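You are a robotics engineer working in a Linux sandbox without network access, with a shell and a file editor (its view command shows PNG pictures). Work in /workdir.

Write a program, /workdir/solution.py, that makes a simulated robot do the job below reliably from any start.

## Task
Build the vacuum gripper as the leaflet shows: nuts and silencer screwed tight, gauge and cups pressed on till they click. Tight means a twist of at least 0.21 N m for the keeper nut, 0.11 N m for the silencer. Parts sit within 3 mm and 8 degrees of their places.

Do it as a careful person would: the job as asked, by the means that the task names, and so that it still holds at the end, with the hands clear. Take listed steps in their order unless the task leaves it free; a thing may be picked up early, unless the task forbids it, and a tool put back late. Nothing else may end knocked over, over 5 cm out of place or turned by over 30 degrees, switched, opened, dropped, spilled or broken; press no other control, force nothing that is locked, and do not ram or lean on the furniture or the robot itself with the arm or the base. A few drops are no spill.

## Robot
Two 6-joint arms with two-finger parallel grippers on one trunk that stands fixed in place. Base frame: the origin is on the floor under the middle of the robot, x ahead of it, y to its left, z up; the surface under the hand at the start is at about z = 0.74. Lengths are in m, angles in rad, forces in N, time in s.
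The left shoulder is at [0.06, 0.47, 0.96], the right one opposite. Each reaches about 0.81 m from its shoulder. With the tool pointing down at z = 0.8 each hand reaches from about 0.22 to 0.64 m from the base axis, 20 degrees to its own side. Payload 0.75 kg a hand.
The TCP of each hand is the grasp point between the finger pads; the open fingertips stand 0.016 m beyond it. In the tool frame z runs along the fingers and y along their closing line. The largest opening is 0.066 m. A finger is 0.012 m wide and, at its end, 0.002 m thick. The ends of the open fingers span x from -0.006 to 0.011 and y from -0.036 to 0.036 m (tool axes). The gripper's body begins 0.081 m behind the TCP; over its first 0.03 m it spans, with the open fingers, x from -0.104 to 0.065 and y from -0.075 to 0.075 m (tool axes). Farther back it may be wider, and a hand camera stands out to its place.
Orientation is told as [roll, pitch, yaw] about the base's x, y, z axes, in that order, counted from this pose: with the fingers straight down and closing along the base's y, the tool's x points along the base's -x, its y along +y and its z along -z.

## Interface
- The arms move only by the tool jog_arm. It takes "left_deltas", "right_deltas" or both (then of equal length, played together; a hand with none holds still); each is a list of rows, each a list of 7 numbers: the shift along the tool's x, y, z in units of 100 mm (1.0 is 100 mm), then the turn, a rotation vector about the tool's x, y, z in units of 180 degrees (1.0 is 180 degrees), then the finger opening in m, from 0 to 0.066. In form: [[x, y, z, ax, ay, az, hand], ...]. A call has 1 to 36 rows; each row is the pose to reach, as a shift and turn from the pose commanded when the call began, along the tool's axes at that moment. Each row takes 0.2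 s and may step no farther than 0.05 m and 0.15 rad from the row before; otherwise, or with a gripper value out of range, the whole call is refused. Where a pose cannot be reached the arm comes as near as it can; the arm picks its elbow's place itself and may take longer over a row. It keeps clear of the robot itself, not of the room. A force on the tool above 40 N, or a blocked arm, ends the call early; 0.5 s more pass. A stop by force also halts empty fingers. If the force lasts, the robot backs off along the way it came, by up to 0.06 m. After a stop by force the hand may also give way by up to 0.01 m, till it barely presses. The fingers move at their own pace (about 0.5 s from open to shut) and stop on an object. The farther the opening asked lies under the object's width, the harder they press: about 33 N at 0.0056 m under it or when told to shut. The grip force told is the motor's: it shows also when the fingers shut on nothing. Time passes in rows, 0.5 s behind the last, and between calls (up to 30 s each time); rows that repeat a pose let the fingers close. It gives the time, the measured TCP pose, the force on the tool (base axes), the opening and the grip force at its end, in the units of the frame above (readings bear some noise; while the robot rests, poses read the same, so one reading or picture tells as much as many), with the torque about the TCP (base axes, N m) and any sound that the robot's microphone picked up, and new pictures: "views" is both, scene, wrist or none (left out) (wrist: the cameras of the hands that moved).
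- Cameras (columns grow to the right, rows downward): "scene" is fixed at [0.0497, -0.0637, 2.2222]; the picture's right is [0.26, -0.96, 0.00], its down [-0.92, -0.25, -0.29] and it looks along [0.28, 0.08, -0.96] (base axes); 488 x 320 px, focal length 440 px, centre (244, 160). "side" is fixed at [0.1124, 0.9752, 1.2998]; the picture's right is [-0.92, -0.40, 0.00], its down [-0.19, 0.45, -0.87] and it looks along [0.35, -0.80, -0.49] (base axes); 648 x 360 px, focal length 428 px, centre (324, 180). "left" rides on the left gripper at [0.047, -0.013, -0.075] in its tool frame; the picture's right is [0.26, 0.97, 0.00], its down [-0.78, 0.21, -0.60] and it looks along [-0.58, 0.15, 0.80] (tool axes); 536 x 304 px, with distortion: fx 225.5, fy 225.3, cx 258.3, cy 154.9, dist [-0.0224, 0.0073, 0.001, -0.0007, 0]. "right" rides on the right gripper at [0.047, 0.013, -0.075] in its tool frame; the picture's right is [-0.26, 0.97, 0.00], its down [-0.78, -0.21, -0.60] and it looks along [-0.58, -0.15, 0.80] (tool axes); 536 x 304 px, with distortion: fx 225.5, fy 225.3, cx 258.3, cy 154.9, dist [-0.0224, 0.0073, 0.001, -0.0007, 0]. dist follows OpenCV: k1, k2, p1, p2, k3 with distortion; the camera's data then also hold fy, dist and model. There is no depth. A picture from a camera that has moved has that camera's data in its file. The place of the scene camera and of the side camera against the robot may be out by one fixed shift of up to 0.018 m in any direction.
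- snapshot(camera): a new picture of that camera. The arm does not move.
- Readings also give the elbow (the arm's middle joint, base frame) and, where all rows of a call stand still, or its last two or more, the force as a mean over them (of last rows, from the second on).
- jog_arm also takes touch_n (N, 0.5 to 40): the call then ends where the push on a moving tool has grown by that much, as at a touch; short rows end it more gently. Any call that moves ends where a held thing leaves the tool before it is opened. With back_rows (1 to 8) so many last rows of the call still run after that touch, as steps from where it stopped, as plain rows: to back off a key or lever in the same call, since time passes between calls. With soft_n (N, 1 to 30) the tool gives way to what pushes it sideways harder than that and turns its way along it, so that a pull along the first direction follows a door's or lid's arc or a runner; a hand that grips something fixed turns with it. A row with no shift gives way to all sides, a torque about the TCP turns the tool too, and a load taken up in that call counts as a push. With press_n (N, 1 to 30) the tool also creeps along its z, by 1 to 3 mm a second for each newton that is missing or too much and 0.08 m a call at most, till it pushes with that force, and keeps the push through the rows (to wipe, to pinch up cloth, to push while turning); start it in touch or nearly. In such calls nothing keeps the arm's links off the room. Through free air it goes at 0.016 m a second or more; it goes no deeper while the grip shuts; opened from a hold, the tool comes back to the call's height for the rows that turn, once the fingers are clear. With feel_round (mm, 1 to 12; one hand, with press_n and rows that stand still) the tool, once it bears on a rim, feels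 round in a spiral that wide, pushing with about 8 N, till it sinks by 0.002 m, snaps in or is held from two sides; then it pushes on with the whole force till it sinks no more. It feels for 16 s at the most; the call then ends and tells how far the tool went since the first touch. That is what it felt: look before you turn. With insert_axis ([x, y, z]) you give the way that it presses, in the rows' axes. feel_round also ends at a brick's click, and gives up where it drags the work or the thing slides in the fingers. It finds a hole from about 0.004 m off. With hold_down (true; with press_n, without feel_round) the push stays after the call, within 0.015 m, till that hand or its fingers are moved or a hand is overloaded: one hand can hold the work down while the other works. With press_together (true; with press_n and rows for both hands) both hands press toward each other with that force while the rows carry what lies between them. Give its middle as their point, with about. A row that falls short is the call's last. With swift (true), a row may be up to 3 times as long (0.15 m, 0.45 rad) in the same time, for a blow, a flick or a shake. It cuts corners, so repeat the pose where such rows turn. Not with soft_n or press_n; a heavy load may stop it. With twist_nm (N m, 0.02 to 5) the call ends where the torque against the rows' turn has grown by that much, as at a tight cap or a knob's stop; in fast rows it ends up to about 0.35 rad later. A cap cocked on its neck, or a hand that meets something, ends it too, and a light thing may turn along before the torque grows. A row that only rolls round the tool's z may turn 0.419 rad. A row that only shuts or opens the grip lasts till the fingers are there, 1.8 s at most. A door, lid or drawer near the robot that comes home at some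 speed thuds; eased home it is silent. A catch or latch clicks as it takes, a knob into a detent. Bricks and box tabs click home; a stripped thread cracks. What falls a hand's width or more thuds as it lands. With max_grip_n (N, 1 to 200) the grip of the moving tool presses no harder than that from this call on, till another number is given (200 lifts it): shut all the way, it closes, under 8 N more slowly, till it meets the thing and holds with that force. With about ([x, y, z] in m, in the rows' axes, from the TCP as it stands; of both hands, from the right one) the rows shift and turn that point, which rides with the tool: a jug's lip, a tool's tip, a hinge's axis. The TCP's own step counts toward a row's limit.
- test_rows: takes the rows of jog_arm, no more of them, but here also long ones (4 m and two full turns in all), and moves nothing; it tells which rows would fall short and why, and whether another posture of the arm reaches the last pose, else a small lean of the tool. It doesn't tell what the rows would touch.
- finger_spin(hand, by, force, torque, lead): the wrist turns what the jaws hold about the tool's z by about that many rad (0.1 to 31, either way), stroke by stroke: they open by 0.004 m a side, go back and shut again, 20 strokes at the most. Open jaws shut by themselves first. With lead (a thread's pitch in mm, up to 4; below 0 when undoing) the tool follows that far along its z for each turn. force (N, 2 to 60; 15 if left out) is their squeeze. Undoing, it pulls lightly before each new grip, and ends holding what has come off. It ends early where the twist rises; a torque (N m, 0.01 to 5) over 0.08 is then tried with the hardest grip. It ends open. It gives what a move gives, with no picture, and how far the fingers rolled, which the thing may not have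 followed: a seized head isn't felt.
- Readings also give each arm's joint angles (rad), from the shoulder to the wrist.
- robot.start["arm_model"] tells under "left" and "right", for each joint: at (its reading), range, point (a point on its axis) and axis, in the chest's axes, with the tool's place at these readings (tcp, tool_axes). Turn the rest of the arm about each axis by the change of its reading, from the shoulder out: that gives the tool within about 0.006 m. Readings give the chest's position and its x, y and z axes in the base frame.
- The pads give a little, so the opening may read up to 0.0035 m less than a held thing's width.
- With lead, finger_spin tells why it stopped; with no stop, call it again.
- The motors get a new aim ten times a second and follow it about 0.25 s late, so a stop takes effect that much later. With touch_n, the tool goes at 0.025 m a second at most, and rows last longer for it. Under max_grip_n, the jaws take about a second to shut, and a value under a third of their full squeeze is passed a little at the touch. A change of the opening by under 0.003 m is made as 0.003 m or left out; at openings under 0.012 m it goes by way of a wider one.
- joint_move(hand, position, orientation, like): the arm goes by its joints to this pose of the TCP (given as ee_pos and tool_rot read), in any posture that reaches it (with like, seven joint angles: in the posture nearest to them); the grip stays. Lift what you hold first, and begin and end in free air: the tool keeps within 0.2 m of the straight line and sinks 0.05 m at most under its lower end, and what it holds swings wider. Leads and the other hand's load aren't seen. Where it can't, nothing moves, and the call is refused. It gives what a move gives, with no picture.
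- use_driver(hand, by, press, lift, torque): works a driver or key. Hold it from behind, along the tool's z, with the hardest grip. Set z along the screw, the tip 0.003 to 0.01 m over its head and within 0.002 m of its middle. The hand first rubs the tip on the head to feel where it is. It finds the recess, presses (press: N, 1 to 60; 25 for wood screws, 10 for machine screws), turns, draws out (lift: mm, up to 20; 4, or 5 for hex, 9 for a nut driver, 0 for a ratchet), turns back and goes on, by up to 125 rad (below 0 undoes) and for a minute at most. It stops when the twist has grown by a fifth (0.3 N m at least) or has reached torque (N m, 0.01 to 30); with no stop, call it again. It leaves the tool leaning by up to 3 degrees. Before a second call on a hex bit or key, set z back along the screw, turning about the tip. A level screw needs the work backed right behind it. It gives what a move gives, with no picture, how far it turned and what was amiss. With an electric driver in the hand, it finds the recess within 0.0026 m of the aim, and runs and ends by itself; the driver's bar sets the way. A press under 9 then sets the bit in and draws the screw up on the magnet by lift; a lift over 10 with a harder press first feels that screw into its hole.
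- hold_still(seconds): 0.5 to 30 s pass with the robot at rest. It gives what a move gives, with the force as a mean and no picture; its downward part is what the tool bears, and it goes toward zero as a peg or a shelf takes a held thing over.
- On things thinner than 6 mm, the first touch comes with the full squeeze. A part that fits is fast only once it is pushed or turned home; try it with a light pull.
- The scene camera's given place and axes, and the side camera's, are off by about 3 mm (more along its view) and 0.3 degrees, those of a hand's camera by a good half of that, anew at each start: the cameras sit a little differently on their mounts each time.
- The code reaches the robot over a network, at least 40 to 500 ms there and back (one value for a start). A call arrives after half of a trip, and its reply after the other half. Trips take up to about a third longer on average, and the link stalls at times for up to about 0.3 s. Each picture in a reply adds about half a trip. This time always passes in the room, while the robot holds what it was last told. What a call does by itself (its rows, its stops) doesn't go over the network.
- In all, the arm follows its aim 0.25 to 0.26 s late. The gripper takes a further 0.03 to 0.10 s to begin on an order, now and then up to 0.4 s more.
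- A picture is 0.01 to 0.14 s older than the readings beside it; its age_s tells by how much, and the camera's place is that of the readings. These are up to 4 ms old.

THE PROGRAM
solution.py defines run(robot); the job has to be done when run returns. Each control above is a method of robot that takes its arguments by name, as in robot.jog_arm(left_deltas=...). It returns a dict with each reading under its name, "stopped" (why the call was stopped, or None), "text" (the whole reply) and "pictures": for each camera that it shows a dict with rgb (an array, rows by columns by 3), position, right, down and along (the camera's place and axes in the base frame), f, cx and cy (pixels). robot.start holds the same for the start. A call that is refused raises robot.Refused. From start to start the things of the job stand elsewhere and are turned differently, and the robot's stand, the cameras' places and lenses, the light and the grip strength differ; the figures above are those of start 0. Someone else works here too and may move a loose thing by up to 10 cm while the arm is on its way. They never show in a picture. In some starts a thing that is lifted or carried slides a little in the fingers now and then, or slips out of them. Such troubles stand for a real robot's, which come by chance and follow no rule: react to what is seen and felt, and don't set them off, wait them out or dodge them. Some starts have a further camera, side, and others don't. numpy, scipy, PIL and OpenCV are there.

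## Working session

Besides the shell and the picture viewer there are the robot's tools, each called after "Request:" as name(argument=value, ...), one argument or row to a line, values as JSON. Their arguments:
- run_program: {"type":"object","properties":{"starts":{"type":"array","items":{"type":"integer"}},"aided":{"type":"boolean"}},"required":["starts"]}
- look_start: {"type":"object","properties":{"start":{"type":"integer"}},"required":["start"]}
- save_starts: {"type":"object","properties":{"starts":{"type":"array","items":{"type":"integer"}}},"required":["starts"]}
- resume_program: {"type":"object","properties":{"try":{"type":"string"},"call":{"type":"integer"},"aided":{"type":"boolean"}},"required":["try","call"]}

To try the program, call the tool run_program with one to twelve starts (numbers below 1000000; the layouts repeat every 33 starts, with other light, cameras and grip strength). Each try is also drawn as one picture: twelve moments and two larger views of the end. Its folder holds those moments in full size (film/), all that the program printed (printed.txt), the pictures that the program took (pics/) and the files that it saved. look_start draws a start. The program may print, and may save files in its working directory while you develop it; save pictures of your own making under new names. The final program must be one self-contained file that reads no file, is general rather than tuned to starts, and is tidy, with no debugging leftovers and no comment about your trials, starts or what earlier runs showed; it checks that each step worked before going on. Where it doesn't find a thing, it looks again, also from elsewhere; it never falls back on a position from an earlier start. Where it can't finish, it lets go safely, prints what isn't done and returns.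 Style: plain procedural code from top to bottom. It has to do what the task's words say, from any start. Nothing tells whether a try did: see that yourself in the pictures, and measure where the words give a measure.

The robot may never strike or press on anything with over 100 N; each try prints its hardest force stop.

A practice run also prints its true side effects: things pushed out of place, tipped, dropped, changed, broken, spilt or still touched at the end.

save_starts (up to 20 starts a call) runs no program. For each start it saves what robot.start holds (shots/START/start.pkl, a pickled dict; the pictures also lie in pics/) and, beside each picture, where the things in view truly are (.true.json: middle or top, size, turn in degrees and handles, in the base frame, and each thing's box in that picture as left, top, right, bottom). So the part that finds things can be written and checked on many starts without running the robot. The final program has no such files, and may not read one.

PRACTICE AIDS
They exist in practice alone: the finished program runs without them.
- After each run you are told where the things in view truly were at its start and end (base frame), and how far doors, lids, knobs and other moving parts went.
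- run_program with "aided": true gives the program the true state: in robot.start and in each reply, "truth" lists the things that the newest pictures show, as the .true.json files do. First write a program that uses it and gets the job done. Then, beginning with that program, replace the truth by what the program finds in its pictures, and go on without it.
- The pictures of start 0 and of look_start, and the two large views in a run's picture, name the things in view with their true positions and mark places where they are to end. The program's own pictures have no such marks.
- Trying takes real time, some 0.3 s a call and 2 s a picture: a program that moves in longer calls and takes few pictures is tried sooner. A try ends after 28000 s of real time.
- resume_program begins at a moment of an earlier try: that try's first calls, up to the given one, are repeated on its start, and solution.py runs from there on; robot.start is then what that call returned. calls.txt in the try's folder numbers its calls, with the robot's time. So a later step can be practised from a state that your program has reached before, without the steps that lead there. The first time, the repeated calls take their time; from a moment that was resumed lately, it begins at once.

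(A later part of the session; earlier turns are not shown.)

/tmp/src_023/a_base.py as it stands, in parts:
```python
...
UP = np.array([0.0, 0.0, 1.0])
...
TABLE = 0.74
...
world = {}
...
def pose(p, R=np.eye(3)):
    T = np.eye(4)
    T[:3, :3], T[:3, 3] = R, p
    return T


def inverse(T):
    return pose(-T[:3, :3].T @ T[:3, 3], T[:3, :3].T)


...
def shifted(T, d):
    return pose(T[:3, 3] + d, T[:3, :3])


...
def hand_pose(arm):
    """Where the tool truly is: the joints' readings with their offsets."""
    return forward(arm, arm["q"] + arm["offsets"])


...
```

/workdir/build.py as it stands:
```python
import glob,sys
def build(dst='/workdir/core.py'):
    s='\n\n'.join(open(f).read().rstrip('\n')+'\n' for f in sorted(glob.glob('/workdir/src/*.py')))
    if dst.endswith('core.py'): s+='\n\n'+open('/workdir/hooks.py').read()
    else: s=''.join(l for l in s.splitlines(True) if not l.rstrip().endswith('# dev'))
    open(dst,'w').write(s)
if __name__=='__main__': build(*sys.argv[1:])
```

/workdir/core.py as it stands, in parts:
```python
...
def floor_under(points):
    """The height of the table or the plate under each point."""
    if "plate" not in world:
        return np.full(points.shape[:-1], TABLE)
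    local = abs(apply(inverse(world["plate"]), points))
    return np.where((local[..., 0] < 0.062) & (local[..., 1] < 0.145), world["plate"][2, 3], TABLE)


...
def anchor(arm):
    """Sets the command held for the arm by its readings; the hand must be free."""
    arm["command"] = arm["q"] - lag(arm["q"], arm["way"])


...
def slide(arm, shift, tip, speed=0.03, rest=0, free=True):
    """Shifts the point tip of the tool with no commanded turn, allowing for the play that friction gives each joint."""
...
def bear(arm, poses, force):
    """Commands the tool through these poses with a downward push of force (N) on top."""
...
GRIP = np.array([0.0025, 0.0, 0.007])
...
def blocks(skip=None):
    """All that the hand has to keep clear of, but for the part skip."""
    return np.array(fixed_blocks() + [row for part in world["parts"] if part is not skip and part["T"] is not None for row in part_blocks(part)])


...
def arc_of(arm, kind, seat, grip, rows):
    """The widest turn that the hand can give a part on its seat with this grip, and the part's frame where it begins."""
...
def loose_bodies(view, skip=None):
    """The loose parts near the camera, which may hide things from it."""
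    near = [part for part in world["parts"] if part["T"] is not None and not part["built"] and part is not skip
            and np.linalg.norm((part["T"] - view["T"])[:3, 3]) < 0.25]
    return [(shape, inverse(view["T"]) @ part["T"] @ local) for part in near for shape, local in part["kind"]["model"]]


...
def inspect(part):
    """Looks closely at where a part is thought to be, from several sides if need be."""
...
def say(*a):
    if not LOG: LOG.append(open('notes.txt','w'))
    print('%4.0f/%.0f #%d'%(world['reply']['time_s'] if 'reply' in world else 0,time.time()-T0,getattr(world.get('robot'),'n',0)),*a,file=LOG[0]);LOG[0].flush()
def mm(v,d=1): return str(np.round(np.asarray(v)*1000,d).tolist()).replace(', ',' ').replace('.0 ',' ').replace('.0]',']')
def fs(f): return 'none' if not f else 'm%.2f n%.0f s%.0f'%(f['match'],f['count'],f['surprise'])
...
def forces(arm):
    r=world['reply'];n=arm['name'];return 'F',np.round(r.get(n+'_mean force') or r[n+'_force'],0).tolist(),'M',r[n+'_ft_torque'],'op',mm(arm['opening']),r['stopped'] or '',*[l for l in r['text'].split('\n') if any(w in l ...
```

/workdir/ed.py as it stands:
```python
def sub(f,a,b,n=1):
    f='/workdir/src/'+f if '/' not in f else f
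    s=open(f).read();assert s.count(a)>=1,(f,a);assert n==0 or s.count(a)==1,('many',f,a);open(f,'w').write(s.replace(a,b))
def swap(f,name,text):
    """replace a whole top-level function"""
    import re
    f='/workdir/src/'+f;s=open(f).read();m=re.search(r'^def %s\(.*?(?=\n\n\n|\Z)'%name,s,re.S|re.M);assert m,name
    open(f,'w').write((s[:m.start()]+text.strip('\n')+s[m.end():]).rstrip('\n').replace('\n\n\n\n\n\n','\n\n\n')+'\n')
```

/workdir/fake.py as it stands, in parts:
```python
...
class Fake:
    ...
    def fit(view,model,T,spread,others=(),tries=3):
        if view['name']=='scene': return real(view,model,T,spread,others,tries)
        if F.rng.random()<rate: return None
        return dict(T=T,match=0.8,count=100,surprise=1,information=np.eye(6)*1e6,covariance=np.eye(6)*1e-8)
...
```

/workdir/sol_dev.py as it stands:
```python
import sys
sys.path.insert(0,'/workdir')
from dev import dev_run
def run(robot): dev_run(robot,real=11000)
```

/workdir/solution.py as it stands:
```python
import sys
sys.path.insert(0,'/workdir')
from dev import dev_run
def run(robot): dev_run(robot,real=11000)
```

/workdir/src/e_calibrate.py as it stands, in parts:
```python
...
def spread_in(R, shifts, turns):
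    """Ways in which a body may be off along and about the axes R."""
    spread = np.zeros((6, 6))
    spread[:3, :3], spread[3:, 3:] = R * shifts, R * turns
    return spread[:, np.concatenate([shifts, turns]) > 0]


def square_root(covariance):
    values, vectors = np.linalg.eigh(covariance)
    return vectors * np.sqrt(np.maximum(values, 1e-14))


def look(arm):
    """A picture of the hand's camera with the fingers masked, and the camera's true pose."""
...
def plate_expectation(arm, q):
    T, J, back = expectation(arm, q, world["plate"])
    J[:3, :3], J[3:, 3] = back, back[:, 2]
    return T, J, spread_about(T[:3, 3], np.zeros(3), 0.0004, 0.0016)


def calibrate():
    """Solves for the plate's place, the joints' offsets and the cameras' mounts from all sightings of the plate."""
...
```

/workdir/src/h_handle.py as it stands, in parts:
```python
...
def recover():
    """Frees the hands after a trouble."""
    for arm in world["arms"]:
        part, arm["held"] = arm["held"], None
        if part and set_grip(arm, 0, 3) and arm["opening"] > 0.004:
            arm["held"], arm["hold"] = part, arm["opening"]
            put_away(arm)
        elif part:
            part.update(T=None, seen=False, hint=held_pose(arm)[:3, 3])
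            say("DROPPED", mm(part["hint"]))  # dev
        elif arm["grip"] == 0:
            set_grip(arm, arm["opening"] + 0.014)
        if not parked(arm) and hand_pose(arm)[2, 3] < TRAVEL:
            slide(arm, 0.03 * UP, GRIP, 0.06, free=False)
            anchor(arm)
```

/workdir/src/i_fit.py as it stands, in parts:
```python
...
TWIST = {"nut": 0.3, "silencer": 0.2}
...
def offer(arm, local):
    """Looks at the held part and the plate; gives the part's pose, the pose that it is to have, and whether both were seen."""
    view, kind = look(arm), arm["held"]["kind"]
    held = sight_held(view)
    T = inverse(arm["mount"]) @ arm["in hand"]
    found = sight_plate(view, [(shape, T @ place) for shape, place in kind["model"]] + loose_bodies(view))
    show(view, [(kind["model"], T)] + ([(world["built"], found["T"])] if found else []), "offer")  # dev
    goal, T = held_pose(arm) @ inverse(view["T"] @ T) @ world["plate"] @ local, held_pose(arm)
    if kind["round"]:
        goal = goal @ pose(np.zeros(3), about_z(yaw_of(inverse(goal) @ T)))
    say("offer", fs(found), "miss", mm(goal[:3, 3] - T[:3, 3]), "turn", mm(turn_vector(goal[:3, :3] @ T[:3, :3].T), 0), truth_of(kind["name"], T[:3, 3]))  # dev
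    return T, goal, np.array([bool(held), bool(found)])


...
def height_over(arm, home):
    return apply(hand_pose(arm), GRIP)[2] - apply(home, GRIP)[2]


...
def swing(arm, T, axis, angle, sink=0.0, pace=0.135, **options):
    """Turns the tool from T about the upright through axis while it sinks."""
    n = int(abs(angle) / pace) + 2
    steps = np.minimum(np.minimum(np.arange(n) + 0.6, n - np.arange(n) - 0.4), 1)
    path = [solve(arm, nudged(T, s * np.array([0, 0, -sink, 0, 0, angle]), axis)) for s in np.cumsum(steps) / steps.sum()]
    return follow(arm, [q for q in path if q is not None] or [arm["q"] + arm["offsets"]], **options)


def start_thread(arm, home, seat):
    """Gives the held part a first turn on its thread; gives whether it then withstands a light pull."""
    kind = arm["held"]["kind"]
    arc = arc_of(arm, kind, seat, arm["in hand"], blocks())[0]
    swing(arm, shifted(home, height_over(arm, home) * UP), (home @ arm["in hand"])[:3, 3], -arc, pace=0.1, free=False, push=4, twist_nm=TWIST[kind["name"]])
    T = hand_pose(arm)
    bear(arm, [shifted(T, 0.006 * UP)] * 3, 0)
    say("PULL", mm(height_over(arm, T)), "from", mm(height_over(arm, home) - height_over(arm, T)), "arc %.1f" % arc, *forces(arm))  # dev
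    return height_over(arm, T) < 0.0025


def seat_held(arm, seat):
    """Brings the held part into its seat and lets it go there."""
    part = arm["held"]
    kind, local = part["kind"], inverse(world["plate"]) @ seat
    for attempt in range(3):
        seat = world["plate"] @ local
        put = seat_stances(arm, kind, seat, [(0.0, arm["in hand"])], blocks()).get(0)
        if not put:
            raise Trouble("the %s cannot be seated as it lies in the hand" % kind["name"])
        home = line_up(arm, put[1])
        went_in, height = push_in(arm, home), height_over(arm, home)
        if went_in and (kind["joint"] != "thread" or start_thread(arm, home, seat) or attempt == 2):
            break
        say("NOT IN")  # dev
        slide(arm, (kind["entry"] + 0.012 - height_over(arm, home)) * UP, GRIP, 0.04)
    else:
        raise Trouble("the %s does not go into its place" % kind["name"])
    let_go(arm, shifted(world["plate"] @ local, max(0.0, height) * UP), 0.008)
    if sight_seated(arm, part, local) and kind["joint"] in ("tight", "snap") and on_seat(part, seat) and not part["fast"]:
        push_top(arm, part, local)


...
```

View /workdir/v/a.png

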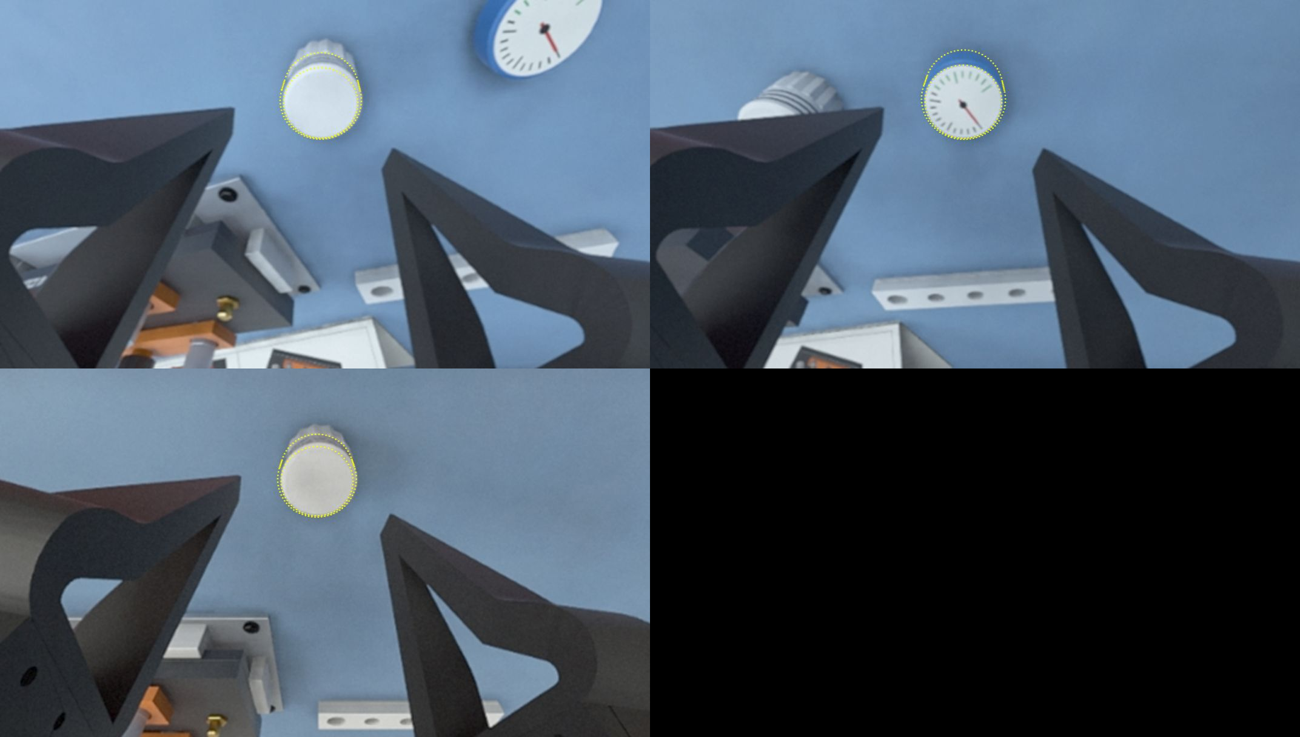

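```bash
cd /workdir && cat ed.py && python - <<'E'
from ed import *
swap('e_calibrate.py','sight_plate','''def fit_plate(view, others=(), tries=2):
    """Fits the plate with what is built on it to a hand's picture; None where it is not seen."""
    T, J, noise = plate_expectation(view["arm"], view["q"])
    spread = square_root(2 * J @ world["doubt"] @ J.T + 2 * noise @ noise.T)
    found = fit(view, world["built"], T, spread, others, tries)
    seen = found and found["match"] > 0.5 and found["count"] > 20 and found["surprise"] < 25
    if not seen and view["arm"].get("learnt"):
        say("  plate", fs(found))  # dev
        more = spread_in(view["T"][:3, :3].T, [0.004, 0.004, 0.002], [0.01, 0.01, 0.025])
        found = fit(view, world["built"], T, square_root(spread @ spread.T + more @ more.T), others, 4)
        seen = found and found["match"] > 0.55 and found["count"] > 40
    return found if seen else None


def sight_plate(view, others=(), tries=2):
    """Fits the plate to a hand's picture, learns from it, and sets the camera's pose by it."""
    found = fit_plate(view, others, tries)
    if found:
        world["sightings"].append((view["arm"], view["q"], found))
        calibrate()
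        view["T"] = world["plate"] @ inverse(found["T"])
    return found
''')
swap('i_fit.py','start_thread','''def seen_height(arm):
    """How high the hand's camera sees the held part over the plate; nan where the plate is not seen."""
    view, T = look(arm), inverse(arm["mount"]) @ arm["in hand"]
    found = fit_plate(view, [(shape, T @ place) for shape, place in arm["held"]["kind"]["model"]] + loose_bodies(view))
    return (inverse(found["T"]) @ T)[2, 3] if found else math.nan


def start_thread(arm, home, seat):
    """Gives the held part a first turn on its thread; gives whether it then withstands a light pull."""
    kind = arm["held"]["kind"]
    arc = arc_of(arm, kind, seat, arm["in hand"], blocks())[0]
    swing(arm, shifted(home, height_over(arm, home) * UP), (home @ arm["in hand"])[:3, 3], -arc, pace=0.1, free=False, push=4, twist_nm=TWIST[kind["name"]])
    T, before = hand_pose(arm), seen_height(arm)
    bear(arm, [shifted(T, 0.006 * UP)] * 3, 0)
    say("PULL", mm(height_over(arm, T)), "seen %.1f" % (1000 * before), "to %.1f" % (1000 * seen_height(arm)), "from", mm(height_over(arm, home) - height_over(arm, T)), "arc %.1f" % arc, *forces(arm))  # dev
    return not (height_over(arm, T) > 0.0025 and seen_height(arm) > before + 0.0028)


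def draw_out(arm, home):
    """Lifts the held part off its seat; gives whether it came along."""
    try:
        slide(arm, (arm["held"]["kind"]["entry"] + 0.012 - height_over(arm, home)) * UP, GRIP, 0.04)
    except Trouble:
        return False
    return True
''')
sub('i_fit.py','''        say("NOT IN")  # dev
        slide(arm, (kind["entry"] + 0.012 - height_over(arm, home)) * UP, GRIP, 0.04)
''','''        say("NOT IN")  # dev
        if not draw_out(arm, home):
            break
''')
sub('h_handle.py','''    """Frees the hands after a trouble."""
    for arm in world["arms"]:''','''    """Frees the hands after a trouble, and looks after what was lost over the plate."""
    for arm in world["arms"]:''')
sub('h_handle.py','''            slide(arm, 0.03 * UP, GRIP, 0.06, free=False)
            anchor(arm)
''','''            slide(arm, 0.03 * UP, GRIP, 0.06, free=False)
            anchor(arm)
        if part and part["T"] is None and floor_under(part["hint"]) > TABLE:
            part["T"] = pose([*part["hint"][:2], floor_under(part["hint"])])
            inspect(part)
''')
E
grep -n "def pose" -A6 src/a_base.py; cat fake.py | head -80
```

```text
def sub(f,a,b,n=1):
    f='/workdir/src/'+f if '/' not in f else f
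    s=open(f).read();assert s.count(a)>=1,(f,a);assert n==0 or s.count(a)==1,('many',f,a);open(f,'w').write(s.replace(a,b))
def swap(f,name,text):
    """replace a whole top-level function"""
    import re
    f='/workdir/src/'+f;s=open(f).read();m=re.search(r'^def %s\(.*?(?=\n\n\n|\Z)'%name,s,re.S|re.M);assert m,name
    open(f,'w').write((s[:m.start()]+text.strip('\n')+s[m.end():]).rstrip('\n').replace('\n\n\n\n\n\n','\n\n\n')+'\n')
45:def pose(p, R=np.eye(3)):
46-    T = np.eye(4)
47-    T[:3, :3], T[:3, 3] = R, p
48-    return T
49-
50-
51-def inverse(T):
"""a kinematic stand-in for control-flow tests: perfect arm, perception patched. python fake.py RUN START [fault rate] [seed]"""
import sys,os,numpy as np,math,time
from dev import *
import core,dev
class Refused(Exception): pass
class Fake:
    Refused=Refused
    def __init__(s,run,n,rate,seed):
        L=load(run,n);s.start=L[0]['r'];s.scene=[e for e in L if e['call']=='snapshot' and 'scene' in e['r']['pictures']][0]['r']['pictures']['scene']
        s.A={h:core.make_arm(h,s.start) for h in('left','right')};s.t=0;s.op={h:0.066 for h in s.A};s.rate=rate;s.rng=np.random.default_rng(seed);s.turn=0
    def reply(s):
        r={'stopped':None,'text':'','time_s':s.t,'pictures':{}}
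        for h,a in s.A.items():
            q=np.zeros(7);q[core.JOINTS]=a['q'];r.update({h+'_joint angles':q,h+'_opening':s.op[h],h+'_force':[0,0,0],h+'_ft_torque':[0,0,0],h+'_grasp_force':0})
        return r
    def jog_arm(s,left_deltas=None,right_deltas=None,**kw):
        out={}
        for h,rows in(('left',left_deltas),('right',right_deltas)):
            if rows is None: continue
            assert 1<=len(rows)<=36;a=s.A[h];T0=core.forward(a,a['command']);last=np.eye(4);W=[w for w in world['arms'] if w['name']==h][0];held=W['held']
            for r in rows:
                D=core.pose(np.array(r[:3])/10,core.turn(np.array(r[3:6])*math.pi));d,an=core.apart(last,D);assert d<=0.05 and an<=0.15 and 0<=r[6]<=0.066,(d,an,r);last=D
                q=core.solve(a,T0@D);assert q is not None;a['command']=q;pl=0.9*core.friction(q);c=q+core.sag(q);new=np.clip(a['q'],c-pl,c+pl);s.t+=0.2
                if held:
                    F=forward(a,new)@W['in hand'];k=held['kind']
                    if floor_under(F[:3,3])>TABLE and F[2,3]<PLATE_TOP+(k['seat']/1000+0.005*(k['joint']=='thread')):
                        T=forward(a,new if 'twist_nm' in kw else a['q']);new=solve(a,shifted(T,UP*(PLATE_TOP+k['seat']/1000+0.005*(k['joint']=='thread')-(T@W['in hand'])[2,3])));out['heard']='snap'*(k['joint']=='snap' and s.rng.random()<0.5)
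                elif r[6]==0 and not kw and s.op[h]==0:
                    T=forward(a,new);tip=apply(T,[0.006,0,0.016])
                    for p in world['parts']:
                        if p['T'] is not None and np.linalg.norm(p['T'][:2,3]-apply(forward(a,a['q']),[0.006,0,0.016])[:2])<0.008 and tip[2]<PLATE_TOP+p['kind']['seat']/1000+p['kind']['height']: T=forward(a,a['q']);new=solve(a,shifted(T,UP*(PLATE_TOP+p['kind']['seat']/1000+p['kind']['height']-apply(T,[0.006,0,0.016])[2])))
                a['q']=new
                if r[6]>0.004: s.op[h]=r[6]
                elif not held:
                    g=apply(forward(a,a['q']),GRIP);P=[p for p in world['parts'] if p['T'] is not None and np.linalg.norm(middle_of(p)-g)<0.05 and g[2]-0.004<apply(p['T'],p['kind']['corners'])[:,2].max()+0.002];P.sort(key=lambda p:np.linalg.norm(middle_of(p)-g))
                    s.op[h]=P[0]['kind']['width']-0.001 if P else 0
            if held and s.rng.random()<s.rate/4: s.op[h]=0;out['stopped']='the thing left the tool'
            elif s.rng.random()<s.rate/10: out['stopped']='force';a['command']=a['q']-lag(a['q'],W['way'])
            if 'twist_nm' in kw and not held:
                s.turn+=1
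                if s.turn>12: out['stopped']='the torque grew';a['command']=a['q']-lag(a['q'],W['way'])
            elif held: s.turn=0
        s.t+=0.7;return dict(s.reply(),**out)
    def snapshot(s,camera):
        s.t+=0.3;return {'pictures':{camera:s.scene if camera=='scene' else s.start['pictures'][camera]}}
if __name__=='__main__':
    os.makedirs('/tmp/sm',exist_ok=True);os.chdir('/tmp/sm');rate=float(sys.argv[3]) if len(sys.argv)>3 else 0
    F=Fake(sys.argv[1],int(sys.argv[2]),rate,int(sys.argv[4]) if len(sys.argv)>4 else 0);real=core.fit;SHOW[0]=False;realc=core.colour_fit
    def fit(view,model,T,spread,others=(),tries=3):
        if view['name']=='scene': return real(view,model,T,spread,others,tries)
        if F.rng.random()<rate: return None
        return dict(T=T,match=0.8,count=100,surprise=1,information=np.eye(6)*1e6,covariance=np.eye(6)*1e-8)
    core.fit=fit;core.colour_fit=lambda view,kind,T,reach=0.0:realc(view,kind,T,reach) if view['name']=='scene' and not world['handled'] else (0.8,T)
    rs=core.survey_scene
    def survey_scene(view):
        if not world['sightings']: return rs(view)
        for p in world['parts']:
            if p['T'] is None:
                S=free_spots(p,world['arms'][:1] if F.rng.random()<0.5 else world['arms'][1:],6);R=p['kind']['rests'];p.update(T=S[F.rng.integers(len(S))]@R[F.rng.integers(len(R))],seen=False)
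    core.survey_scene=survey_scene;fp=core.find_plate;core.find_plate=lambda v:None if world['sightings'] else fp(v)
    Logged.put=lambda s,*a:setattr(s,'n',s.n+1)
    dev_run(F)
```

```bash
cd /workdir && python build.py && cmp solution.py sol_dev.py && (time python fake.py 020 99 2>&1 | tail -3; python fake.py 020 109 0.04 3 2>&1 | tail -3)
```

```text
The vacuum gripper is built.
built 19 sim 1472 real 45 calls 912
Trying again: the nut slipped.
The vacuum gripper is built.
built 19 sim 1247 real 43 calls 786
real	0m45.573s
user	0m45.959s
sys	0m0.388s
```

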